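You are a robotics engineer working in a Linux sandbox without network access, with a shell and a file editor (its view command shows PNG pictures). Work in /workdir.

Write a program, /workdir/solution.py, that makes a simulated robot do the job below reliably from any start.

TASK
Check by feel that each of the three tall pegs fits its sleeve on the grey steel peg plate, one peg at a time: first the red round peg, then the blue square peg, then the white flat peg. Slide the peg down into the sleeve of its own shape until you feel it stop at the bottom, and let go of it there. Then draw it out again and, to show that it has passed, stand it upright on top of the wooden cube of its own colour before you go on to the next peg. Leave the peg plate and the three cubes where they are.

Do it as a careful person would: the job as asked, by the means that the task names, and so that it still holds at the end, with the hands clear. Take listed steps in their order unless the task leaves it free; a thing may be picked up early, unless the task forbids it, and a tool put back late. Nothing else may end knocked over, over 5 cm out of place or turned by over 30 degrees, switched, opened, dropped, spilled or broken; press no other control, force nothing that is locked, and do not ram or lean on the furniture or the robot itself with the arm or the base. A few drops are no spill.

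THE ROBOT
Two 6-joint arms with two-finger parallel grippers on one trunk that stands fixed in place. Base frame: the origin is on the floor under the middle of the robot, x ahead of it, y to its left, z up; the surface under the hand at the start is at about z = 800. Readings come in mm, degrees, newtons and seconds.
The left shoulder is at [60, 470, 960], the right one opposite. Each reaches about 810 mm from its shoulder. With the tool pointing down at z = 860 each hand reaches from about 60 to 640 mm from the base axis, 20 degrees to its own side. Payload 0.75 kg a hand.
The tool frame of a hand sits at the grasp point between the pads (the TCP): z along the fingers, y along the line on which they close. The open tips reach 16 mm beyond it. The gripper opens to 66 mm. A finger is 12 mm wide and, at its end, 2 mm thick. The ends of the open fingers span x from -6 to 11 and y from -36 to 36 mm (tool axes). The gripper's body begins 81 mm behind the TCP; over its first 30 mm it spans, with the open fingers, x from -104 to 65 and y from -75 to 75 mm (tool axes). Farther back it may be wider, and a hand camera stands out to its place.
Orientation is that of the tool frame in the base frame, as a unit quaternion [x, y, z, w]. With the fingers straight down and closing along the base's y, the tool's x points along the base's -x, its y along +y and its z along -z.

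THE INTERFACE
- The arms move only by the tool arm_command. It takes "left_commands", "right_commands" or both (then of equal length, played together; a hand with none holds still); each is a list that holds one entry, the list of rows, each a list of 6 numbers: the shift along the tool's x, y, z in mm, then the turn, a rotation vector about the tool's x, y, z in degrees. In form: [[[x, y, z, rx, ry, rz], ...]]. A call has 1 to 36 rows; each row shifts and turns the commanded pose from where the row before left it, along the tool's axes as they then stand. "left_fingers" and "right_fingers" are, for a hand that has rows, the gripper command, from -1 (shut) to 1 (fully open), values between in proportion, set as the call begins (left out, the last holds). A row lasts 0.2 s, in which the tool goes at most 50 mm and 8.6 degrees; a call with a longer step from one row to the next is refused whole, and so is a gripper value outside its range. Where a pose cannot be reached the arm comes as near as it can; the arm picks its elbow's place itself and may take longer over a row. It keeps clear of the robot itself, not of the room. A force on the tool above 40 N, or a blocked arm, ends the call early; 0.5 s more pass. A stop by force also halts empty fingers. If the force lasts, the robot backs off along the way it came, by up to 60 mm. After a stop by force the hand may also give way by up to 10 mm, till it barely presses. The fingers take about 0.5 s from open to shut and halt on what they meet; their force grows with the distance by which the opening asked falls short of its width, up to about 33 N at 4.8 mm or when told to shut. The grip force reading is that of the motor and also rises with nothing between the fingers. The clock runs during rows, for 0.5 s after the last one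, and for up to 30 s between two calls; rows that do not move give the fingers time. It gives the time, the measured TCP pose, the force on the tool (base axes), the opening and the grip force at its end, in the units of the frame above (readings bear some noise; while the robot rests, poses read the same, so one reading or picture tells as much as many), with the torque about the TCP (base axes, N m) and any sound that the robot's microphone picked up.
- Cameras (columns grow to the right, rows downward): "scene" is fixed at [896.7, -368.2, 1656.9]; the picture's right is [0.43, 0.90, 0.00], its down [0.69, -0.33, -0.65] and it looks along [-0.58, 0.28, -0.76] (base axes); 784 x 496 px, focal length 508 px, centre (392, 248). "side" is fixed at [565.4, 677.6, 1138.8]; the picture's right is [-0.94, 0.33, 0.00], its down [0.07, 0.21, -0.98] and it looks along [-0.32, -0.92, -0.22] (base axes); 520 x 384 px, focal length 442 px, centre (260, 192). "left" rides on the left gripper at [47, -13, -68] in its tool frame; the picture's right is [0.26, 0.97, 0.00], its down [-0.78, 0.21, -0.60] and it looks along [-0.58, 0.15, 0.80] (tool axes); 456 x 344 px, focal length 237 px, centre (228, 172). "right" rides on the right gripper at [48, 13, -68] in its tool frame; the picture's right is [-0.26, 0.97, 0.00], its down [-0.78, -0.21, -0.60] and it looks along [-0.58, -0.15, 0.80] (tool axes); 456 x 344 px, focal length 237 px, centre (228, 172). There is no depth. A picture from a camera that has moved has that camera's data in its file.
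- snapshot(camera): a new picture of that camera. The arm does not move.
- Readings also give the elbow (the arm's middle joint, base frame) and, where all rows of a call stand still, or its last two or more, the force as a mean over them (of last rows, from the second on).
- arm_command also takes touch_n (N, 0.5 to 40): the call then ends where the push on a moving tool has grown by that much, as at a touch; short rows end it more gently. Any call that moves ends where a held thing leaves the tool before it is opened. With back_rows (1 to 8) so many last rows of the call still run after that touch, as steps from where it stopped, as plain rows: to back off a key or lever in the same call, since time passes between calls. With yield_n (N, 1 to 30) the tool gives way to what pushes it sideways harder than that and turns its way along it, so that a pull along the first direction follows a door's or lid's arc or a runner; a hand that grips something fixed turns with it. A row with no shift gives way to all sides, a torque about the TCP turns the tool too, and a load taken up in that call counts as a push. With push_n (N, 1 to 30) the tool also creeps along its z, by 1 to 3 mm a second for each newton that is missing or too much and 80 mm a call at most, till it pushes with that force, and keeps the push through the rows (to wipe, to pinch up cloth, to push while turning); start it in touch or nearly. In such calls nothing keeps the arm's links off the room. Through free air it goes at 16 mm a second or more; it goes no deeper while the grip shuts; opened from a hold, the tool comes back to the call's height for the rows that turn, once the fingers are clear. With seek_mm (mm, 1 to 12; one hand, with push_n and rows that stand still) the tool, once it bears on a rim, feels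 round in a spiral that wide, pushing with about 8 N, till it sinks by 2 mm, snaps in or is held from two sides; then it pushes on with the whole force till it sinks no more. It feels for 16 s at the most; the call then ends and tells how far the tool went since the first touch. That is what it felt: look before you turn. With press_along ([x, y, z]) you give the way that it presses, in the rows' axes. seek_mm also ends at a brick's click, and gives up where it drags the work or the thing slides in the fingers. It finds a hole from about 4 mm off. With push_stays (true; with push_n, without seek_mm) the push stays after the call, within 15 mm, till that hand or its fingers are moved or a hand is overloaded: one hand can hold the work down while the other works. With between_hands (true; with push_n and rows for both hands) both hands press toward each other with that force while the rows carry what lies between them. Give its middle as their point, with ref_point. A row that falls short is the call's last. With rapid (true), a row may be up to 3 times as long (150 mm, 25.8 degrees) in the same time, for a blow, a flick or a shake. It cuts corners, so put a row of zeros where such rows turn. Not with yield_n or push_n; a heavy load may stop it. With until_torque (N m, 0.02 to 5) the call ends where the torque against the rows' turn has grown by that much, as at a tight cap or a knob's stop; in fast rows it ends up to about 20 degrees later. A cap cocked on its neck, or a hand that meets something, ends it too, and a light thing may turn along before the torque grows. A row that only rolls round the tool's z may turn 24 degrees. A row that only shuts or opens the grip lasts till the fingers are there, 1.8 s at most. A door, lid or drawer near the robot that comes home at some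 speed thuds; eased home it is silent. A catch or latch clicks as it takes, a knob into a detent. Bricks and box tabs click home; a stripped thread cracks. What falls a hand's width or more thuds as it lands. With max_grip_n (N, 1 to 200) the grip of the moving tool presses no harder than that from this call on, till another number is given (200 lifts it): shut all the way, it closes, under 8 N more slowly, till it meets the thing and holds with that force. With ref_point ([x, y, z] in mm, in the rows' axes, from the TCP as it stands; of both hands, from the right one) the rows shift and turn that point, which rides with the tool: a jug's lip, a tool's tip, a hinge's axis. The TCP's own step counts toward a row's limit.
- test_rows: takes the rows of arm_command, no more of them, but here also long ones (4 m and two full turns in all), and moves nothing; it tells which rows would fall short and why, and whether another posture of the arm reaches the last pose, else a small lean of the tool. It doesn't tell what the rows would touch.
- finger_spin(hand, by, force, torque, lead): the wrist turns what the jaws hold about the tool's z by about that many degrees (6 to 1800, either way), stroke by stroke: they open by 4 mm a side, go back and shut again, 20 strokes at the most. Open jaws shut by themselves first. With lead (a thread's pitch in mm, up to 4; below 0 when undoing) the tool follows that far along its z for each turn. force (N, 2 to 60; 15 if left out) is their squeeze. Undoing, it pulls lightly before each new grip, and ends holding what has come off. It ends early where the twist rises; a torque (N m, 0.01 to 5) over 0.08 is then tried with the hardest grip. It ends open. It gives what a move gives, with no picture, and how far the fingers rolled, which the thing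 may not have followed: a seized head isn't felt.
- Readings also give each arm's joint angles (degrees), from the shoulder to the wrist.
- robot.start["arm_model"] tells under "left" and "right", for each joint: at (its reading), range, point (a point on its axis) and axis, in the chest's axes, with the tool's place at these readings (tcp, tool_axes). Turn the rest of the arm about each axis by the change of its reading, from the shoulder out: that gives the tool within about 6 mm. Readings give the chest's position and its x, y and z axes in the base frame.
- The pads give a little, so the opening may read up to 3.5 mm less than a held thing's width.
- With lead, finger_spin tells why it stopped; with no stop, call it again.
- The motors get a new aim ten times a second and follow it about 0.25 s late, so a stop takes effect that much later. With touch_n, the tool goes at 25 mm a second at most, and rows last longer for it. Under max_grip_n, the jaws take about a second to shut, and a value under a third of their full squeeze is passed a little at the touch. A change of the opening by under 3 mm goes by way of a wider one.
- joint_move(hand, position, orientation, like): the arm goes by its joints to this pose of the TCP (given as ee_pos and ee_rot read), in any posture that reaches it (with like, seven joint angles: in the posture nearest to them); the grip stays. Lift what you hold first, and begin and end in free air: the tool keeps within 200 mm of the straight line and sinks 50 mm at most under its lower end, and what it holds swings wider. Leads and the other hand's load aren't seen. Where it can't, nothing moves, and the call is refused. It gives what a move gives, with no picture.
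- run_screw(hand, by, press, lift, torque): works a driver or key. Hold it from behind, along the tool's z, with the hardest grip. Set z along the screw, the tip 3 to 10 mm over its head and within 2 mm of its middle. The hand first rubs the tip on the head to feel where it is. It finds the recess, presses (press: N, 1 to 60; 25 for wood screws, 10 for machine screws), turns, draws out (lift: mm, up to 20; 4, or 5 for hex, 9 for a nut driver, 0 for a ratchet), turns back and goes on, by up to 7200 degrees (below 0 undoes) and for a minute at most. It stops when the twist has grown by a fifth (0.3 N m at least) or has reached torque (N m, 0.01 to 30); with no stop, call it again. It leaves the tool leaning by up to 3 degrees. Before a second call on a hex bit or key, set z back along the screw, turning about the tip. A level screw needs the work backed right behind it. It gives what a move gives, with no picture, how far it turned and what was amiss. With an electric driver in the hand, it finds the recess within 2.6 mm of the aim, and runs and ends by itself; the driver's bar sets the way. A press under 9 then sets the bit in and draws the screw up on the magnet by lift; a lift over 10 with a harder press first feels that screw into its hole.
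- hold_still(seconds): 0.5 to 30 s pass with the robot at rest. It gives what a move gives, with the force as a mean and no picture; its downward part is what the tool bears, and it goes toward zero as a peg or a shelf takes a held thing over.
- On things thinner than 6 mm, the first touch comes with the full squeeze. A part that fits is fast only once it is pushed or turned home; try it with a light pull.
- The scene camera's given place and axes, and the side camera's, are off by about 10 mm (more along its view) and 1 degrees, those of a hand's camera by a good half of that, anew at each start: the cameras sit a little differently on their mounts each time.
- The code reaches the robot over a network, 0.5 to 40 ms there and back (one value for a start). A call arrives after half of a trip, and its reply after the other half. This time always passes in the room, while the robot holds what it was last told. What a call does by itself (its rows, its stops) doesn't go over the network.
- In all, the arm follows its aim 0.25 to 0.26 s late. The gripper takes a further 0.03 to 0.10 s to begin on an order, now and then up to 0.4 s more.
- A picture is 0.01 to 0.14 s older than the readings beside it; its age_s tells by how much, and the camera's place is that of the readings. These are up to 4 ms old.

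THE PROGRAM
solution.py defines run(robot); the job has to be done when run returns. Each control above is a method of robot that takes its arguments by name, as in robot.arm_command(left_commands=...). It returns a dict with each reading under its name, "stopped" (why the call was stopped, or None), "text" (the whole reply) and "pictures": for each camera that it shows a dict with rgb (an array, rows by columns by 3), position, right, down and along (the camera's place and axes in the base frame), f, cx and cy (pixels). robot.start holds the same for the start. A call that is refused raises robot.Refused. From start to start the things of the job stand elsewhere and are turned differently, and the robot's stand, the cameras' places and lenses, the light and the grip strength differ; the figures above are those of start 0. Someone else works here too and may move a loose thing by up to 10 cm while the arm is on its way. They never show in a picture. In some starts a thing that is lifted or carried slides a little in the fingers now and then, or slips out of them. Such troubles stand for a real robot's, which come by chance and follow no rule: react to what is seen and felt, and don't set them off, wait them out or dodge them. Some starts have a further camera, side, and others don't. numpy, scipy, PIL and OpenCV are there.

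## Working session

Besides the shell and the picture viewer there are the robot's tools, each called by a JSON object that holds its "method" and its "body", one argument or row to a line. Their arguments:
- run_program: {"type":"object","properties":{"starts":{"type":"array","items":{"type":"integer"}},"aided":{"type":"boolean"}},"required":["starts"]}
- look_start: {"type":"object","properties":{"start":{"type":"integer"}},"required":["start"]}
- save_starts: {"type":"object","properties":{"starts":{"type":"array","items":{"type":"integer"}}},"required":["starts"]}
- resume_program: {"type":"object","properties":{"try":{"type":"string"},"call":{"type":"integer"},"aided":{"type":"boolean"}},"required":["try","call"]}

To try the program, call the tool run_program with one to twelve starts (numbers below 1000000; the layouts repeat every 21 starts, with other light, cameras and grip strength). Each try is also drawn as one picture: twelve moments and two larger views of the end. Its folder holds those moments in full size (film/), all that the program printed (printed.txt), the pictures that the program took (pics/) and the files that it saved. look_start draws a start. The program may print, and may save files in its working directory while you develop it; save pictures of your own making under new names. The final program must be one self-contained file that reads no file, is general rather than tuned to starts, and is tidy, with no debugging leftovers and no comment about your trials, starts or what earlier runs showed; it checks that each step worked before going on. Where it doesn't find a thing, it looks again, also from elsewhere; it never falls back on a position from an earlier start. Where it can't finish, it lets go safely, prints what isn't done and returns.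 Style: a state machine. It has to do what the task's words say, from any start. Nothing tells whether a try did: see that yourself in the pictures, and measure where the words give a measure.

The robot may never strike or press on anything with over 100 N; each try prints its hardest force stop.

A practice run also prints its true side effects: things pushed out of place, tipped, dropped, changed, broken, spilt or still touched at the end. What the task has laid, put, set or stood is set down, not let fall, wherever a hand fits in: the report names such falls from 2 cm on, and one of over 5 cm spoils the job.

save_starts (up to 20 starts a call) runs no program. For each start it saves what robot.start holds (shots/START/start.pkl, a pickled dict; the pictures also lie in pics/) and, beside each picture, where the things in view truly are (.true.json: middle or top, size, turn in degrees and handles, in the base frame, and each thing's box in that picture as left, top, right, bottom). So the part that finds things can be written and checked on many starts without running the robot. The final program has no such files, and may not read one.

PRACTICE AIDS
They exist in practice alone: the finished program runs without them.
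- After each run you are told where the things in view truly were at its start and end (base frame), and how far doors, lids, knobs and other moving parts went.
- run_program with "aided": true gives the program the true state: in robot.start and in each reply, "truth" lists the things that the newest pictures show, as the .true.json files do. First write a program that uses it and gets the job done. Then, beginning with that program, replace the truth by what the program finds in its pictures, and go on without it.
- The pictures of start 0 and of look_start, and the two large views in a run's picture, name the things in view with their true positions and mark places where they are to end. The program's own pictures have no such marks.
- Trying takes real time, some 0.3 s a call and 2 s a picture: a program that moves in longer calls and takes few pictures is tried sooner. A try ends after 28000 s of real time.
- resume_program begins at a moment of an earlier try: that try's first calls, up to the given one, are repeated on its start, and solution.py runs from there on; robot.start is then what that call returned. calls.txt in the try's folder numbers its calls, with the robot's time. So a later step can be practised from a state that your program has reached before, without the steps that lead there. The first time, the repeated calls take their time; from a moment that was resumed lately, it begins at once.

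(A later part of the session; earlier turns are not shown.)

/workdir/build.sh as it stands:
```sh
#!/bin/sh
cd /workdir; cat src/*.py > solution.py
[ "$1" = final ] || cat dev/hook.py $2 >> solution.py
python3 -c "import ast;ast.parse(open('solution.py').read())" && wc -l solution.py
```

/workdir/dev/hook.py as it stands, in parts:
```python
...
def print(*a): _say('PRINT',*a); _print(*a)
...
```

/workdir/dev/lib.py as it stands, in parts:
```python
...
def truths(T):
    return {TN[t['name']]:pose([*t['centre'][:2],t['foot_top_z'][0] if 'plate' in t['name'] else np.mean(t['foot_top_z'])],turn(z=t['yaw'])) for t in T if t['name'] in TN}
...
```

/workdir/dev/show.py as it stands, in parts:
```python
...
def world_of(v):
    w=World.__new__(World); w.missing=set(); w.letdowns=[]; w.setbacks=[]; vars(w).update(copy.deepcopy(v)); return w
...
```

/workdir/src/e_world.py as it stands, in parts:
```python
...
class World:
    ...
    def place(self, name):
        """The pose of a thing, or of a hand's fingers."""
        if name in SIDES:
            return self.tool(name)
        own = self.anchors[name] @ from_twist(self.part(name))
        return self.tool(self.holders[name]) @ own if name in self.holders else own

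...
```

```bash
cd /workdir && export OMP_NUM_THREADS=1 && cat dev/show.py | head -80; cat dev/zoom.py; cat > /tmp/y.py <<'E'
import sys; sys.path.insert(0,'dev')
from show import *
np.set_printoptions(precision=2,suppress=True,linewidth=200)
D=pickle.load(open('runs/017_start74/log.pkl','rb'))
for k in range(36,53):
    L=D['looks'][k]; w=world_of(L['after']); P=truths(L['truth'].values())
    if 'white peg' not in P: continue
    s=''
    for n in ('white peg','plate'):
        if n not in P: continue
        a,b=w.place(n),P[n]
        yaw=lambda m:np.degrees(np.arctan2(m[1,0],m[0,0]))%180
        s+=f' {n} bel yaw {yaw(a):.1f} z {np.degrees(a[:2,2])} true yaw {yaw(b):.1f} z {np.degrees(b[:2,2])} |'
    print(k,s)
print(D['looks'][41]['truth'])
E
python3 /tmp/y.py
```

```text
import sys; sys.path.insert(0,'dev')
from lib import *
def world_of(v):
    w=World.__new__(World); w.missing=set(); w.letdowns=[]; w.setbacks=[]; vars(w).update(copy.deepcopy(v)); return w
if __name__=='__main__':
  ims=[]
  for a in sys.argv[1:]:
    if 'runs' in a: D=pickle.load(open(a+'/log.pkl','rb')); continue
    k=int(a.rstrip('slra')); L=D['looks'][k]; w=world_of(L['after'])
    cams=[c for c in L['pics'] if a[-1]=='a' or (c[0]==a[-1] if a[-1] in 'slr' else c!='scene')]
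    for c in cams:
        v=View(L['pics'][c]); back=inv(w.camera(c))
        im=draw(v,[(w.shape(n),back@w.place(n)) for n in (*w.anchors,*SIDES)],1.4 if c!='scene' else 0.82)
        cv2.putText(im,'%s %s'%(a,c),(5,20),0,0.6,(255,255,0),1); ims.append(im)
  mont(ims,'/tmp/m.png',min(3,len(ims)))
import sys; sys.path.insert(0,'dev')
from show import *
D=pickle.load(open(sys.argv[1]+'/log.pkl','rb')); ims=[]
for a in sys.argv[2:]:
    k,*n=a.split(':'); L=D['looks'][int(k.rstrip('slr'))]; w=world_of(L['after']); n=n[0].replace('_',' ') if n else L['wanted'][-1]
    c=[c for c in L['pics'] if (c[0]==k[-1] if k[-1] in 'slr' else c!='scene')][0]
    v=View(L['pics'][c]); M=inv(w.camera(c))@w.place(n)
    u=v.pixels(carry(M,SHAPES[n].solids[0].corners)); mid=(u.max(0)+u.min(0))/2; s=460/(np.ptp(u,axis=0).max()*1.15+10)
    A=np.array([[s,0,230-s*mid[0]],[0,s,230-s*mid[1]]]); im=cv2.warpAffine(v.rgb,A,(460,460),flags=cv2.INTER_CUBIC).clip(0,255)
    im=np.uint8(255*(im/255)**(0.65 if 'white' not in n else 1))
    o=Outline(v,SHAPES[n],M,w.in_the_way(c,n))
    if len(o):
      off,cl=v.edge_offsets(o,2)
      for p,a_,b in zip(o.pixels,off,cl): cv2.circle(im,tuple(np.int32(np.rint(A@[*p,1]))),1,(0,255,0) if b>.5 and abs(a_)<1 else (255,255,0) if b>.5 else (255,0,255),-1)
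    cv2.putText(im,a,(5,20),0,0.6,(255,255,0),1); ims.append(im)
mont(ims,'/tmp/m.png',4)
36  white peg bel yaw 23.6 z [-0.08  0.13] true yaw 22.0 z [0. 0.] | plate bel yaw 0.2 z [ 0.06 -0.07] true yaw 0.0 z [0. 0.] |
37  white peg bel yaw 23.7 z [-0.06  0.1 ] true yaw 22.0 z [0. 0.] | plate bel yaw 0.2 z [ 0.06 -0.07] true yaw 0.0 z [0. 0.] |
38  white peg bel yaw 23.2 z [ 0.29 -0.51] true yaw 23.0 z [0. 0.] | plate bel yaw 0.2 z [ 0.06 -0.07] true yaw 0.0 z [0. 0.] |
39  white peg bel yaw 179.5 z [-0.02  0.4 ] true yaw 179.0 z [0. 0.] | plate bel yaw 180.0 z [ 0.07 -0.09] true yaw 0.0 z [0. 0.] |
40  white peg bel yaw 180.0 z [-2.24 -0.02] true yaw 0.0 z [0. 0.] | plate bel yaw 0.1 z [ 0.07 -0.07] true yaw 0.0 z [0. 0.] |
41  white peg bel yaw 179.9 z [ 0.04 -0.02] true yaw 0.0 z [0. 0.] | plate bel yaw 0.1 z [ 0.06 -0.07] true yaw 0.0 z [0. 0.] |
42  white peg bel yaw 179.9 z [0.21 1.02] true yaw 0.0 z [0. 0.] | plate bel yaw 0.2 z [ 0.07 -0.08] true yaw 0.0 z [0. 0.] |
43  white peg bel yaw 0.4 z [ 0.13 -0.29] true yaw 0.0 z [0. 0.] | plate bel yaw 0.2 z [ 0.07 -0.08] true yaw 0.0 z [0. 0.] |
44  white peg bel yaw 179.9 z [-0.62 -0.26] true yaw 0.0 z [0. 0.] | plate bel yaw 0.1 z [ 0.08 -0.07] true yaw 0.0 z [0. 0.] |
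45  white peg bel yaw 0.3 z [0.91 0.97] true yaw 0.0 z [0. 0.] | plate bel yaw 0.2 z [ 0.08 -0.08] true yaw 0.0 z [0. 0.] |
46  white peg bel yaw 0.4 z [ 0.37 -0.15] true yaw 0.0 z [0. 0.] | plate bel yaw 0.2 z [ 0.08 -0.08] true yaw 0.0 z [0. 0.] |
47  white peg bel yaw 0.6 z [ 0.39 -0.28] true yaw 1.0 z [0. 0.] | plate bel yaw 0.1 z [ 0.09 -0.07] true yaw 0.0 z [0. 0.] |
48  white peg bel yaw 179.9 z [0.28 0.72] true yaw 0.0 z [0. 0.] | plate bel yaw 0.2 z [ 0.09 -0.08] true yaw 0.0 z [0. 0.] |
49  white peg bel yaw 0.3 z [ 0.01 -0.86] true yaw 0.0 z [0. 0.] | plate bel yaw 0.1 z [ 0.09 -0.08] true yaw 0.0 z [0. 0.] |
50  white peg bel yaw 180.0 z [-0.16 -0.32] true yaw 0.0 z [0. 0.] | plate bel yaw 0.1 z [ 0.1  -0.07] true yaw 0.0 z [0. 0.] |
51  white peg bel yaw 0.1 z [-0.03  0.18] true yaw 0.0 z [0. 0.] | plate bel yaw 0.2 z [ 0.09 -0.06] true yaw 0.0 z [0. 0.] |
52  white peg bel yaw 0.1 z [-0.27  0.32] true yaw 0.0 z [0. 0.] | plate bel yaw 0.2 z [ 0.08 -0.04] true yaw 0.0 z [0. 0.] |
{'red peg': {'name': 'red round peg', 'centre': [631.0, 194.0, 882.0], 'size': [21.0, 21.0, 75.0], 'yaw': 59.0, 'tilt': 0, 'foot_top_z': [845.0, 920.0]}, 'red cube': {'name': 'red wooden block', 'centre': [630.0, 194.0, 822.0], 'size': [45.0, 45.0, 45.0], 'yaw': -61.0, 'tilt': 0, 'foot_top_z': [800.0, 845.0]}, 'blue peg': {'name': 'blue square peg', 'centre': [601.0, 12.0, 882.0], 'size': [25.0, 25.0, 75.0], 'yaw': 145.0, 'tilt': 0, 'foot_top_z': [845.0, 920.0]}, 'blue cube': {'name': 'blue wooden block', 'centre': [602.0, 12.0, 822.0], 'size': [45.0, 45.0, 45.0], 'yaw': 24.0, 'tilt': 0, 'foot_top_z': [800.0, 845.0]}, 'white peg': {'name': 'white flat peg', 'centre': [466.0, 0.0, 884.0], 'size': [41.0, 15.0, 75.0], 'yaw': 0.0, 'tilt': 0, 'foot_top_z': [847.0, 922.0]}, 'white cube':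 {'name': 'white wooden block', 'centre': [411.0, -103.0, 822.0], 'size': [45.0, 45.0, 45.0], 'yaw': -63.0, 'tilt': 0, 'foot_top_z': [800.0, 845.0]}, 'plate': {'name': 'peg plate', 'centre': [395.0, 0.0, 819.0], 'size': [220.0, 80.0, 38.0], 'yaw': 0.0, 'tilt': 0, 'foot_top_z': [800.0, 838.0]}}
```

```bash
cd /workdir && cp -r src dev/src_v017 && ./build.sh final && grep -n -i "truth\|pickle\|open(\|debug\|trace\|imwrite\|TODO\|start [0-9]" solution.py; tail -5 solution.py; python3 -m pyflakes solution.py 2>&1 | head; md5sum solution.py
```

```text
1642 solution.py
428:        scatter = np.sqrt(np.trace(effect @ spread))
        return State.DONE


def run(robot):
    Job(robot).run()
python3.13: No module named pyflakes
d801c67ec2ae8662dcad89aa91e16a35  solution.py
```

{"method": "run_program", "body": {
  "starts": [20,85,86,87,88,89,90,91,92,93,94,95],
  "aided": false
}}

```text
start 20: the program ran to its end; ended at 497 s after 299 calls; force stops 0; side effects: none; picture: runs/018_start20/film.png
truly, at the start (base frame, mm): red round peg middle [356.0, 229.0, 837.0], turned 13.0 degrees; round sleeve top [260.0, 29.0, 813.0], turned 0.0 degrees; red wooden block middle [452.0, 298.0, 822.0], turned -48.0 degrees; blue square peg middle [379.0, -235.0, 837.0], turned 124.0 degrees; square sleeve top [330.0, 29.0, 813.0], turned 0.0 degrees; blue wooden block middle [587.0, 147.0, 822.0], turned 134.0 degrees; white flat peg middle [469.0, -77.0, 837.0], turned -58.0 degrees; flat sleeve top [400.0, 29.0, 813.0], turned 0.0 degrees; white wooden block middle [597.0, -64.0, 822.0], turned -138.0 degrees; peg plate middle [330.0, 29.0, 819.0], turned 0.0 degrees
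truly, at the end (base frame, mm): red round peg middle [454.0, 297.0, 882.0], turned 61.0 degrees; round sleeve top [260.0, 30.0, 813.0], turned 0.0 degrees; red wooden block middle [453.0, 298.0, 822.0], turned -48.0 degrees; blue square peg middle [587.0, 147.0, 882.0], turned 59.0 degrees; square sleeve top [330.0, 30.0, 813.0], turned 0.0 degrees; blue wooden block middle [587.0, 147.0, 822.0], turned 134.0 degrees; white flat peg middle [596.0, -65.0, 882.0], turned 56.0 degrees; flat sleeve top [400.0, 30.0, 813.0], turned 0.0 degrees; white wooden block middle [597.0, -64.0, 822.0], turned -138.0 degrees; peg plate middle [330.0, 30.0, 819.0], turned 0.0 degrees
The red peg went down to the bottom of its sleeve.
The red peg stands on the red cube.
The blue peg did not stop at its seat and is lifted for another go.
The blue peg did not stop at its seat and is lifted for another go.
The blue peg went down to the bottom of its sleeve.
The blue peg stands on the blue cube.
The white peg went down to the bottom of its sleeve.
The white peg stands on the white cube.

start 85: the program ran to its end; ended at 415 s after 266 calls; force stops 0; side effects: none; picture: runs/018_start85/film.png
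truly, at the start (base frame, mm): red round peg middle [266.0, 243.0, 837.0], turned -16.0 degrees; round sleeve top [260.0, 21.0, 813.0], turned 0.0 degrees; red wooden block middle [498.0, 296.0, 822.0], turned -26.0 degrees; blue square peg middle [272.0, -246.0, 837.0], turned -83.0 degrees; square sleeve top [330.0, 21.0, 813.0], turned 0.0 degrees; blue wooden block middle [581.0, 46.0, 822.0], turned -78.0 degrees; white flat peg middle [443.0, -151.0, 837.0], turned 107.0 degrees; flat sleeve top [400.0, 21.0, 813.0], turned 0.0 degrees; white wooden block middle [513.0, -17.0, 822.0], turned 83.0 degrees; peg plate middle [330.0, 21.0, 819.0], turned 0.0 degrees
truly, at the end (base frame, mm): red round peg middle [495.0, 295.0, 882.0], turned -142.0 degrees; round sleeve top [260.0, 21.0, 813.0], turned 0.0 degrees; red wooden block middle [498.0, 296.0, 822.0], turned -26.0 degrees; blue square peg middle [582.0, 47.0, 882.0], turned -108.0 degrees; square sleeve top [330.0, 21.0, 813.0], turned 0.0 degrees; blue wooden block middle [581.0, 46.0, 822.0], turned -78.0 degrees; white flat peg middle [513.0, -17.0, 882.0], turned 24.0 degrees; flat sleeve top [400.0, 21.0, 813.0], turned 0.0 degrees; white wooden block middle [513.0, -17.0, 822.0], turned 83.0 degrees; upper clamp knob middle [289.0, -695.0, 1109.0], turned to 0.0 degrees (shut 0.0, open 180.0); peg plate middle [330.0, 21.0, 819.0], turned 0.0 degrees
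truly, parts that move: upper clamp knob turns from 0 (shut) to 180 (open) degrees: 0 at the start, 0 to 0 on the way, 0 at the end
The red peg did not stop at its seat and is lifted for another go.
The red peg went down to the bottom of its sleeve.
The red peg stands on the red cube.
The blue peg went down to the bottom of its sleeve.
The blue peg stands on the blue cube.
The white peg went down to the bottom of its sleeve.
The white peg stands on the white cube.

start 86: the program ran to its end; ended at 401 s after 251 calls; force stops 0; side effects: none; picture: runs/018_start86/film.png
truly, at the start (base frame, mm): red round peg middle [230.0, 107.0, 837.0], turned 98.0 degrees; round sleeve top [260.0, -36.0, 813.0], turned 0.0 degrees; red wooden block middle [383.0, 136.0, 822.0], turned 119.0 degrees; blue square peg middle [401.0, -120.0, 837.0], turned -136.0 degrees; square sleeve top [330.0, -36.0, 813.0], turned 0.0 degrees; blue wooden block middle [591.0, -9.0, 822.0], turned -76.0 degrees; white flat peg middle [486.0, -97.0, 837.0], turned 82.0 degrees; flat sleeve top [400.0, -36.0, 813.0], turned 0.0 degrees; white wooden block middle [600.0, -98.0, 822.0], turned -1.0 degrees; peg plate middle [330.0, -36.0, 819.0], turned 0.0 degrees
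truly, at the end (base frame, mm): red round peg middle [384.0, 136.0, 882.0], turned 126.0 degrees; round sleeve top [260.0, -36.0, 813.0], turned 0.0 degrees; red wooden block middle [383.0, 136.0, 822.0], turned 120.0 degrees; blue square peg middle [591.0, -8.0, 882.0], turned -46.0 degrees; square sleeve top [330.0, -36.0, 813.0], turned 0.0 degrees; blue wooden block middle [591.0, -9.0, 822.0], turned -76.0 degrees; white flat peg middle [599.0, -99.0, 882.0], turned 44.0 degrees; flat sleeve top [400.0, -36.0, 813.0], turned 0.0 degrees; white wooden block middle [600.0, -98.0, 822.0], turned -1.0 degrees; upper clamp knob middle [289.0, -645.0, 1109.0], turned to 0.0 degrees (shut 0.0, open 180.0); peg plate middle [330.0, -36.0, 819.0], turned 0.0 degrees
truly, parts that move: upper clamp knob turns from 0 (shut) to 180 (open) degrees: 0 at the start, 0 to 0 on the way, 0 at the end
The red peg went down to the bottom of its sleeve.
The red peg stands on the red cube.
The blue peg went down to the bottom of its sleeve.
The blue peg stands on the blue cube.
The white peg went down to the bottom of its sleeve.
The white peg stands on the white cube.

start 87: the program ran to its end; ended at 490 s after 314 calls; force stops 0; side effects: none; picture: runs/018_start87/film.png
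truly, at the start (base frame, mm): red round peg middle [297.0, 278.0, 837.0], turned -136.0 degrees; round sleeve top [310.0, 143.0, 813.0], turned 0.0 degrees; red wooden block middle [434.0, 274.0, 822.0], turned -159.0 degrees; blue square peg middle [412.0, 40.0, 837.0], turned 66.0 degrees; square sleeve top [380.0, 143.0, 813.0], turned 0.0 degrees; blue wooden block middle [554.0, 26.0, 822.0], turned -96.0 degrees; white flat peg middle [597.0, -53.0, 837.0], turned 109.0 degrees; flat sleeve top [450.0, 143.0, 813.0], turned 0.0 degrees; white wooden block middle [590.0, 96.0, 822.0], turned 65.0 degrees; peg plate middle [380.0, 143.0, 819.0], turned 0.0 degrees
truly, at the end (base frame, mm): red round peg middle [435.0, 275.0, 882.0], turned -147.0 degrees; round sleeve top [310.0, 143.0, 813.0], turned 0.0 degrees; red wooden block middle [434.0, 274.0, 822.0], turned -159.0 degrees; blue square peg middle [553.0, 27.0, 882.0], turned 54.0 degrees; square sleeve top [380.0, 143.0, 813.0], turned 0.0 degrees; blue wooden block middle [554.0, 26.0, 822.0], turned -96.0 degrees; white flat peg middle [589.0, 96.0, 882.0], turned 125.0 degrees; flat sleeve top [450.0, 143.0, 813.0], turned 0.0 degrees; white wooden block middle [590.0, 96.0, 822.0], turned 65.0 degrees; upper clamp knob middle [339.0, -645.0, 1109.0], turned to 0.0 degrees (shut 0.0, open 180.0); peg plate middle [380.0, 143.0, 819.0], turned 0.0 degrees
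truly, parts that move: upper clamp knob turns from 0 (shut) to 180 (open) degrees: 0 at the start, 0 to 0 on the way, 0 at the end
The red peg went down to the bottom of its sleeve.
The red peg stands on the red cube.
The blue peg did not stop at its seat and is lifted for another go.
The blue peg went down to the bottom of its sleeve.
The blue peg stands on the blue cube.
The white peg went down to the bottom of its sleeve.
The white peg stands on the white cube.

start 88: the program ran to its end; ended at 410 s after 267 calls; force stops 0; side effects: none; picture: runs/018_start88/film.png
truly, at the start (base frame, mm): red round peg middle [334.0, 325.0, 837.0], turned 167.0 degrees; round sleeve top [260.0, 147.0, 813.0], turned 0.0 degrees; red wooden block middle [524.0, 292.0, 822.0], turned -34.0 degrees; blue square peg middle [288.0, -46.0, 837.0], turned 49.0 degrees; square sleeve top [330.0, 147.0, 813.0], turned 0.0 degrees; blue wooden block middle [537.0, 201.0, 822.0], turned 27.0 degrees; white flat peg middle [462.0, 47.0, 837.0], turned -158.0 degrees; flat sleeve top [400.0, 147.0, 813.0], turned 0.0 degrees; white wooden block middle [544.0, 3.0, 822.0], turned 178.0 degrees; peg plate middle [330.0, 147.0, 819.0], turned 0.0 degrees
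truly, at the end (base frame, mm): red round peg middle [521.0, 293.0, 882.0], turned 45.0 degrees; round sleeve top [260.0, 147.0, 813.0], turned 0.0 degrees; red wooden block middle [524.0, 292.0, 822.0], turned -34.0 degrees; blue square peg middle [534.0, 203.0, 882.0], turned 57.0 degrees; square sleeve top [330.0, 147.0, 813.0], turned 0.0 degrees; blue wooden block middle [537.0, 201.0, 822.0], turned 27.0 degrees; white flat peg middle [542.0, 4.0, 882.0], turned 132.0 degrees; flat sleeve top [400.0, 147.0, 813.0], turned 0.0 degrees; white wooden block middle [544.0, 3.0, 822.0], turned 178.0 degrees; peg plate middle [330.0, 147.0, 819.0], turned 0.0 degrees; upper clamp knob middle [289.0, -695.0, 1109.0], turned to 0.0 degrees (shut 0.0, open 180.0)
truly, parts that move: upper clamp knob turns from 0 (shut) to 180 (open) degrees: 0 at the start, 0 to 0 on the way, 0 at the end
The red peg went down to the bottom of its sleeve.
The red peg stands on the red cube.
The blue peg slid in the fingers.
The blue peg went down to the bottom of its sleeve.
The blue peg slid in the fingers.
The blue peg did not stop at its seat and is lifted for another go.
The blue peg stands on the blue cube.
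The white peg went down to the bottom of its sleeve.
The white peg stands on the white cube.

start 89: the program ran to its end; ended at 402 s after 251 calls; force stops 0; side effects: none; picture: runs/018_start89/film.png
truly, at the start (base frame, mm): red round peg middle [220.0, 206.0, 837.0], turned -173.0 degrees; round sleeve top [260.0, 66.0, 813.0], turned 0.0 degrees; red wooden block middle [633.0, 201.0, 822.0], turned 39.0 degrees; blue square peg middle [322.0, -143.0, 837.0], turned -139.0 degrees; square sleeve top [330.0, 66.0, 813.0], turned 0.0 degrees; blue wooden block middle [410.0, 207.0, 822.0], turned 58.0 degrees; white flat peg middle [428.0, -175.0, 837.0], turned -80.0 degrees; flat sleeve top [400.0, 66.0, 813.0], turned 0.0 degrees; white wooden block middle [578.0, -136.0, 822.0], turned -98.0 degrees; peg plate middle [330.0, 66.0, 819.0], turned 0.0 degrees
truly, at the end (base frame, mm): red round peg middle [632.0, 201.0, 882.0], turned -88.0 degrees; round sleeve top [261.0, 67.0, 813.0], turned 0.0 degrees; red wooden block middle [633.0, 201.0, 822.0], turned 39.0 degrees; blue square peg middle [410.0, 206.0, 882.0], turned -17.0 degrees; square sleeve top [331.0, 67.0, 813.0], turned 0.0 degrees; blue wooden block middle [410.0, 207.0, 822.0], turned 58.0 degrees; white flat peg middle [579.0, -137.0, 882.0], turned -83.0 degrees; flat sleeve top [401.0, 67.0, 813.0], turned 0.0 degrees; white wooden block middle [578.0, -136.0, 822.0], turned -98.0 degrees; upper clamp knob middle [289.0, -645.0, 1109.0], turned to 0.0 degrees (shut 0.0, open 180.0); peg plate middle [331.0, 67.0, 819.0], turned 0.0 degrees
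truly, parts that move: upper clamp knob turns from 0 (shut) to 180 (open) degrees: 0 at the start, 0 to 0 on the way, 0 at the end
The red peg went down to the bottom of its sleeve.
The red peg stands on the red cube.
The blue peg went down to the bottom of its sleeve.
The blue peg stands on the blue cube.
The white peg went down to the bottom of its sleeve.
The white peg stands on the white cube.

start 90: the program ran to its end; ended at 418 s after 271 calls; force stops 0; side effects: none; picture: runs/018_start90/film.png
truly, at the start (base frame, mm): red round peg middle [214.0, 164.0, 837.0], turned -127.0 degrees; round sleeve top [300.0, -50.0, 813.0], turned 0.0 degrees; red wooden block middle [567.0, 183.0, 822.0], turned -40.0 degrees; blue square peg middle [402.0, -174.0, 837.0], turned 171.0 degrees; square sleeve top [370.0, -50.0, 813.0], turned 0.0 degrees; blue wooden block middle [542.0, -15.0, 822.0], turned 101.0 degrees; white flat peg middle [444.0, -290.0, 837.0], turned 94.0 degrees; flat sleeve top [440.0, -50.0, 813.0], turned 0.0 degrees; white wooden block middle [614.0, -165.0, 822.0], turned 154.0 degrees; peg plate middle [370.0, -50.0, 819.0], turned 0.0 degrees
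truly, at the end (base frame, mm): red round peg middle [567.0, 182.0, 882.0], turned -164.0 degrees; round sleeve top [300.0, -50.0, 813.0], turned 0.0 degrees; red wooden block middle [567.0, 183.0, 822.0], turned -40.0 degrees; blue square peg middle [544.0, -13.0, 882.0], turned -138.0 degrees; square sleeve top [370.0, -50.0, 813.0], turned 0.0 degrees; blue wooden block middle [542.0, -15.0, 822.0], turned 101.0 degrees; white flat peg middle [614.0, -165.0, 882.0], turned 34.0 degrees; flat sleeve top [440.0, -50.0, 813.0], turned 0.0 degrees; white wooden block middle [614.0, -165.0, 822.0], turned 154.0 degrees; peg plate middle [370.0, -50.0, 819.0], turned 0.0 degrees
The red peg did not stop at its seat and is lifted for another go.
The red peg went down to the bottom of its sleeve.
The red peg stands on the red cube.
The blue peg went down to the bottom of its sleeve.
The blue peg stands on the blue cube.
The white peg went down to the bottom of its sleeve.
The white peg stands on the white cube.

start 91: the program ran to its end; ended at 412 s after 252 calls; force stops 0; side effects: none; picture: runs/018_start91/film.png
truly, at the start (base frame, mm): red round peg middle [344.0, 96.0, 837.0], turned -15.0 degrees; round sleeve top [310.0, -38.0, 813.0], turned 0.0 degrees; red wooden block middle [660.0, 105.0, 822.0], turned 178.0 degrees; blue square peg middle [379.0, -174.0, 837.0], turned 3.0 degrees; square sleeve top [380.0, -38.0, 813.0], turned 0.0 degrees; blue wooden block middle [626.0, -78.0, 822.0], turned -124.0 degrees; white flat peg middle [440.0, -221.0, 837.0], turned 116.0 degrees; flat sleeve top [450.0, -38.0, 813.0], turned 0.0 degrees; white wooden block middle [589.0, -219.0, 822.0], turned 125.0 degrees; peg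 plate middle [380.0, -38.0, 819.0], turned 0.0 degrees
truly, at the end (base frame, mm): red round peg middle [658.0, 106.0, 882.0], turned -91.0 degrees; round sleeve top [310.0, -38.0, 813.0], turned 0.0 degrees; red wooden block middle [660.0, 105.0, 822.0], turned 178.0 degrees; blue square peg middle [626.0, -78.0, 882.0], turned 115.0 degrees; square sleeve top [380.0, -38.0, 813.0], turned 0.0 degrees; blue wooden block middle [626.0, -78.0, 822.0], turned -124.0 degrees; white flat peg middle [588.0, -219.0, 882.0], turned 50.0 degrees; flat sleeve top [450.0, -38.0, 813.0], turned 0.0 degrees; white wooden block middle [589.0, -219.0, 822.0], turned 125.0 degrees; upper clamp knob middle [339.0, -695.0, 1109.0], turned to 0.0 degrees (shut 0.0, open 180.0); peg plate middle [380.0, -38.0, 819.0], turned 0.0 degrees
truly, parts that move: upper clamp knob turns from 0 (shut) to 180 (open) degrees: 0 at the start, 0 to 0 on the way, 0 at the end
The red peg went down to the bottom of its sleeve.
The red peg stands on the red cube.
The blue peg went down to the bottom of its sleeve.
The blue peg stands on the blue cube.
The white peg went down to the bottom of its sleeve.
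The white peg stands on the white cube.

start 92: the program ran to its end; ended at 461 s after 285 calls; force stops 0; side effects: none; picture: runs/018_start92/film.png
truly, at the start (base frame, mm): red round peg middle [317.0, 247.0, 837.0], turned 45.0 degrees; round sleeve top [260.0, 162.0, 813.0], turned 0.0 degrees; red wooden block middle [424.0, 373.0, 822.0], turned 81.0 degrees; blue square peg middle [278.0, -75.0, 837.0], turned 18.0 degrees; square sleeve top [330.0, 162.0, 813.0], turned 0.0 degrees; blue wooden block middle [518.0, 81.0, 822.0], turned -150.0 degrees; white flat peg middle [415.0, -148.0, 837.0], turned 158.0 degrees; flat sleeve top [400.0, 162.0, 813.0], turned 0.0 degrees; white wooden block middle [492.0, -26.0, 822.0], turned 79.0 degrees; peg plate middle [330.0, 162.0, 819.0], turned 0.0 degrees; yellow cylinder middle [770.0, 612.0, 896.0], turned -90.0 degrees
truly, at the end (base frame, mm): red round peg middle [425.0, 372.0, 882.0], turned -43.0 degrees; round sleeve top [260.0, 162.0, 813.0], turned 0.0 degrees; red wooden block middle [424.0, 373.0, 822.0], turned 81.0 degrees; blue square peg middle [518.0, 80.0, 882.0], turned 45.0 degrees; square sleeve top [330.0, 162.0, 813.0], turned 0.0 degrees; blue wooden block middle [518.0, 81.0, 822.0], turned -150.0 degrees; white flat peg middle [491.0, -25.0, 882.0], turned -41.0 degrees; flat sleeve top [400.0, 162.0, 813.0], turned 0.0 degrees; white wooden block middle [492.0, -26.0, 822.0], turned 79.0 degrees; upper clamp knob middle [289.0, -645.0, 1109.0], turned to 0.0 degrees (shut 0.0, open 180.0); peg plate middle [330.0, 162.0, 819.0], turned 0.0 degrees
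truly, parts that move: upper clamp knob turns from 0 (shut) to 180 (open) degrees: 0 at the start, 0 to 0 on the way, 0 at the end
The red peg went down to the bottom of its sleeve.
The red peg stands on the red cube.
The blue peg went down to the bottom of its sleeve.
The blue peg stands on the blue cube.
The white peg went down to the bottom of its sleeve.
The white peg stands on the white cube.

start 93: the program ran to its end; ended at 399 s after 238 calls; force stops 0; side effects: none; picture: runs/018_start93/film.png
truly, at the start (base frame, mm): red round peg middle [343.0, 420.0, 837.0], turned 132.0 degrees; round sleeve top [310.0, 210.0, 813.0], turned 0.0 degrees; red wooden block middle [417.0, 374.0, 822.0], turned 46.0 degrees; blue square peg middle [332.0, 131.0, 837.0], turned -99.0 degrees; square sleeve top [380.0, 210.0, 813.0], turned 0.0 degrees; blue wooden block middle [491.0, 112.0, 822.0], turned 131.0 degrees; white flat peg middle [444.0, -10.0, 837.0], turned 70.0 degrees; flat sleeve top [450.0, 210.0, 813.0], turned 0.0 degrees; white wooden block middle [585.0, 43.0, 822.0], turned -177.0 degrees; peg plate middle [380.0, 210.0, 819.0], turned 0.0 degrees
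truly, at the end (base frame, mm): red round peg middle [418.0, 375.0, 882.0], turned -92.0 degrees; round sleeve top [310.0, 210.0, 813.0], turned 0.0 degrees; red wooden block middle [417.0, 374.0, 822.0], turned 46.0 degrees; blue square peg middle [491.0, 112.0, 882.0], turned 56.0 degrees; square sleeve top [380.0, 210.0, 813.0], turned 0.0 degrees; blue wooden block middle [491.0, 112.0, 822.0], turned 131.0 degrees; white flat peg middle [585.0, 44.0, 882.0], turned -28.0 degrees; flat sleeve top [450.0, 210.0, 813.0], turned 0.0 degrees; white wooden block middle [585.0, 43.0, 822.0], turned -177.0 degrees; peg plate middle [380.0, 210.0, 819.0], turned 0.0 degrees
truly, parts that move: upper clamp knob turns from 0 (shut) to 180 (open) degrees: 0 at the start, 0 to 0 on the way, 0 at the end
The red peg went down to the bottom of its sleeve.
The red peg stands on the red cube.
The blue peg went down to the bottom of its sleeve.
The blue peg stands on the blue cube.
The white peg went down to the bottom of its sleeve.
The white peg stands on the white cube.

start 94: the program ran to its end; ended at 540 s after 336 calls; force stops 0; side effects: none; picture: runs/018_start94/film.png
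truly, at the start (base frame, mm): red round peg middle [264.0, 253.0, 837.0], turned 26.0 degrees; round sleeve top [260.0, 111.0, 813.0], turned 0.0 degrees; red wooden block middle [570.0, 305.0, 822.0], turned -106.0 degrees; blue square peg middle [432.0, -99.0, 837.0], turned -75.0 degrees; square sleeve top [330.0, 111.0, 813.0], turned 0.0 degrees; blue wooden block middle [545.0, 236.0, 822.0], turned -71.0 degrees; white flat peg middle [511.0, -88.0, 837.0], turned 20.0 degrees; flat sleeve top [400.0, 111.0, 813.0], turned 0.0 degrees; white wooden block middle [490.0, 37.0, 822.0], turned -36.0 degrees; peg plate middle [330.0, 111.0, 819.0], turned 0.0 degrees
truly, at the end (base frame, mm): red round peg middle [571.0, 306.0, 882.0], turned -22.0 degrees; round sleeve top [260.0, 111.0, 813.0], turned 0.0 degrees; red wooden block middle [570.0, 305.0, 822.0], turned -106.0 degrees; blue square peg middle [546.0, 237.0, 882.0], turned 109.0 degrees; square sleeve top [330.0, 111.0, 813.0], turned 0.0 degrees; blue wooden block middle [545.0, 236.0, 822.0], turned -71.0 degrees; white flat peg middle [492.0, 35.0, 882.0], turned 129.0 degrees; flat sleeve top [400.0, 111.0, 813.0], turned 0.0 degrees; white wooden block middle [490.0, 37.0, 822.0], turned -35.0 degrees; peg plate middle [330.0, 111.0, 819.0], turned 0.0 degrees
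The red peg went down to the bottom of its sleeve.
The red peg stands on the red cube.
The blue peg did not stop at its seat and is lifted for another go.
The blue peg went down to the bottom of its sleeve.
The blue peg slid in the fingers.
The blue peg stands on the blue cube.
The white peg went down to the bottom of its sleeve.
The white peg stands on the white cube.

start 95: the program ran to its end; ended at 491 s after 295 calls; force stops 0; side effects: none; picture: runs/018_start95/film.png
truly, at the start (base frame, mm): red round peg middle [260.0, 151.0, 837.0], turned 119.0 degrees; round sleeve top [325.0, 0.0, 813.0], turned 0.0 degrees; red wooden block middle [630.0, 194.0, 822.0], turned -61.0 degrees; blue square peg middle [397.0, -222.0, 837.0], turned -180.0 degrees; square sleeve top [395.0, 0.0, 813.0], turned 0.0 degrees; blue wooden block middle [602.0, 12.0, 822.0], turned 24.0 degrees; white flat peg middle [559.0, -251.0, 837.0], turned 22.0 degrees; flat sleeve top [465.0, 0.0, 813.0], turned 0.0 degrees; white wooden block middle [411.0, -103.0, 822.0], turned -63.0 degrees; peg plate middle [395.0, 0.0, 819.0], turned 0.0 degrees
truly, at the end (base frame, mm): red round peg middle [630.0, 194.0, 882.0], turned 52.0 degrees; round sleeve top [325.0, 0.0, 813.0], turned 0.0 degrees; red wooden block middle [630.0, 194.0, 822.0], turned -61.0 degrees; blue square peg middle [602.0, 12.0, 882.0], turned 143.0 degrees; square sleeve top [395.0, 0.0, 813.0], turned 0.0 degrees; blue wooden block middle [602.0, 12.0, 822.0], turned 24.0 degrees; white flat peg middle [412.0, -104.0, 882.0], turned -1.0 degrees; flat sleeve top [465.0, 0.0, 813.0], turned 0.0 degrees; white wooden block middle [411.0, -103.0, 822.0], turned -63.0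 degrees; upper clamp knob middle [289.0, -745.0, 1109.0], turned to 0.0 degrees (shut 0.0, open 180.0); peg plate middle [395.0, 0.0, 819.0], turned 0.0 degrees
truly, parts that move: upper clamp knob turns from 0 (shut) to 180 (open) degrees: 0 at the start, 0 to 0 on the way, 0 at the end
The red peg did not stop at its seat and is lifted for another go.
The red peg went down to the bottom of its sleeve.
The red peg stands on the red cube.
The blue peg went down to the bottom of its sleeve.
The blue peg stands on the blue cube.
The white peg did not stop at its seat and is lifted for another go.
The white peg went down to the bottom of its sleeve.
The white peg stands on the white cube.
```

View /workdir/runs/018_start20/film.png

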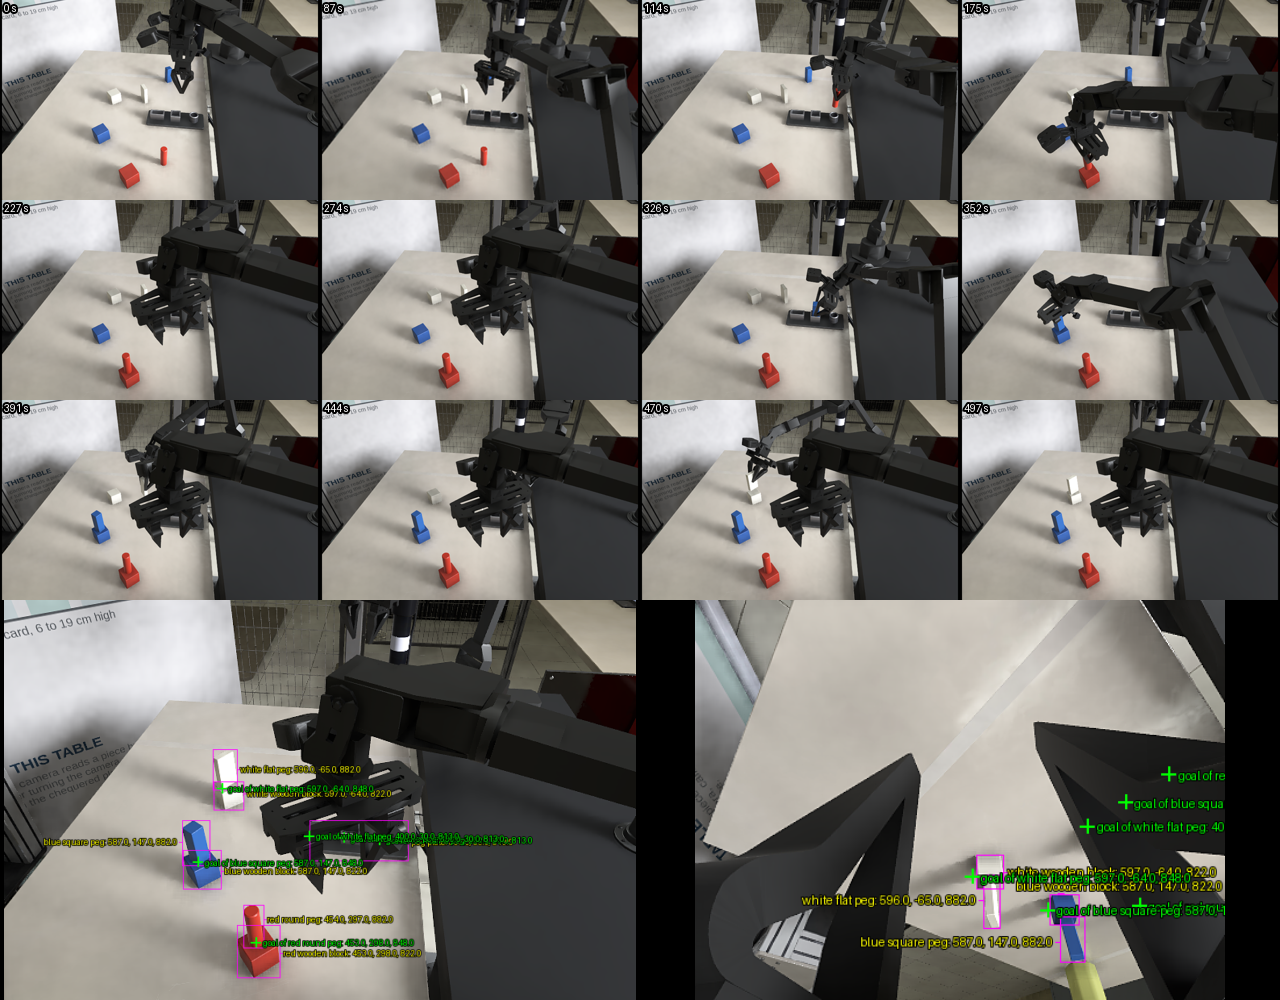

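```bash
cd /workdir; ls runs/018_start88 runs/018_start88/pics | head -60; ls runs/018_start88/pics | wc -l; head -50 runs/018_start88/calls.txt | cut -c1-200; cat runs/018_start88/pics/$(ls runs/018_start88/pics | grep json | sed -n 12p)
```

```text
runs/018_start88:
calls.txt
film
film.png
pics
printed.txt
solution.py

runs/018_start88/pics:
000_left.json
000_left.png
000_right.json
000_right.png
000_scene.json
000_scene.png
000_side.json
000_side.png
004_scene.json
004_scene.png
005_left.json
005_left.png
006_right.json
006_right.png
007_scene.json
007_scene.png
008_left.json
008_left.png
009_right.json
009_right.png
013_scene.json
013_scene.png
014_left.json
014_left.png
016_scene.json
016_scene.png
017_left.json
017_left.png
022_scene.json
022_scene.png
023_left.json
023_left.png
026_scene.json
026_scene.png
027_left.json
027_left.png
029_scene.json
029_scene.png
030_left.json
030_left.png
032_scene.json
032_scene.png
033_left.json
033_left.png
057_scene.json
057_scene.png
058_left.json
058_left.png
060_scene.json
060_scene.png
061_left.json
210
1 4.1 s arm_command
2 8.0 s arm_command
3 8.0 s snapshot
4 8.2 s snapshot
5 8.2 s snapshot
6 38.2 s snapshot
7 38.4 s snapshot
8 38.4 s snapshot
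9 46.1 s arm_command
10 50.9 s arm_command
11 50.9 s snapshot
12 51.0 s snapshot
13 54.2 s arm_command
14 54.2 s snapshot
15 54.3 s snapshot
16 56.4 s arm_command
17 58.1 s arm_command
18 61.0 s arm_command
19 61.0 s snapshot
20 61.2 s snapshot
21 66.6 s arm_command
22 66.6 s snapshot
23 66.7 s snapshot
24 70.7 s arm_command
25 70.7 s snapshot
26 70.8 s snapshot
27 74.0 s arm_command
28 74.0 s snapshot
29 74.1 s snapshot
30 76.3 s arm_command
31 77.4 s arm_command
32 78.5 s arm_command
33 79.6 s arm_command
34 80.8 s arm_command
35 81.9 s arm_command
36 83.0 s arm_command
37 84.3 s arm_command
38 85.4 s arm_command
39 86.7 s arm_command
40 87.8 s arm_command
41 89.0 s arm_command
42 90.1 s arm_command
43 91.2 s arm_command
44 92.5 s arm_command
45 93.8 s arm_command
46 94.8 s arm_command
47 97.4 s arm_command
48 99.7 s arm_command
49 99.7 s snapshot
50 99.8 s snapshot
{"position": [295.7, 273.8, 967.0], "right": [-0.8289, 0.5579, -0.0402], "down": [0.3659, 0.5952, 0.7155], "along": [0.423, 0.5784, -0.6975], "f": 237.3, "cx": 228.0, "cy": 172.0, "age_s": 0.016}
```

```bash
cd /workdir && cat > dev/sleeved.py <<'E'
import sys,os,re,cv2,numpy as np
rows=[]
for r in sys.argv[1:]:
    calls=[l.split()[3] for l in open(r+'/calls.txt') if len(l.split())>3]
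    pics=sorted(f for f in os.listdir(r+'/pics') if f.endswith('png') and not f.startswith('000'))
    snaps=[i for i,c in enumerate(calls) if c=='snapshot']
    assert len(snaps)==len(pics),(len(snaps),len(pics))
    runs=[(snaps[k]-snaps[k-1]-1,k) for k in range(1,len(snaps))]
    top=sorted(sorted(runs)[-3:],key=lambda x:x[1])
    print(r,[n for n,k in runs if n>6])
    for n,k in top:
        im=cv2.imread(r+'/pics/'+pics[k+1]); im=im[40:260,110:350]
        im=np.uint8(255*(im/255)**0.7)
        cv2.putText(im,r.split('start')[1]+' '+pics[k+1][:5],(3,14),0,0.45,(0,255,255),1); rows.append(im)
while len(rows)%6: rows.append(rows[0]*0)
cv2.imwrite('/tmp/m.png',np.vstack([np.hstack(rows[i:i+6]) for i in range(0,len(rows),6)]))
E
python3 dev/sleeved.py runs/018*
```

```text
runs/018_start20 [18, 11, 10, 10, 19, 7, 11, 20, 12]
runs/018_start85 [11, 18, 10, 20, 11, 18, 10]
runs/018_start86 [20, 11, 20, 12, 18, 12]
runs/018_start87 [18, 7, 10, 10, 19, 12, 7, 11, 18, 10]
runs/018_start88 [19, 10, 8, 18, 11, 19, 11]
runs/018_start89 [17, 10, 17, 10, 19, 11]
runs/018_start90 [11, 20, 11, 18, 11, 18, 11]
runs/018_start91 [18, 11, 19, 10, 19, 10]
runs/018_start92 [18, 9, 7, 19, 11, 11, 18, 11]
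runs/018_start93 [16, 10, 19, 9, 18, 10]
runs/018_start94 [18, 11, 9, 19, 7, 13, 10, 11, 20, 11]
runs/018_start95 [11, 20, 12, 20, 9, 8, 19, 10]
```

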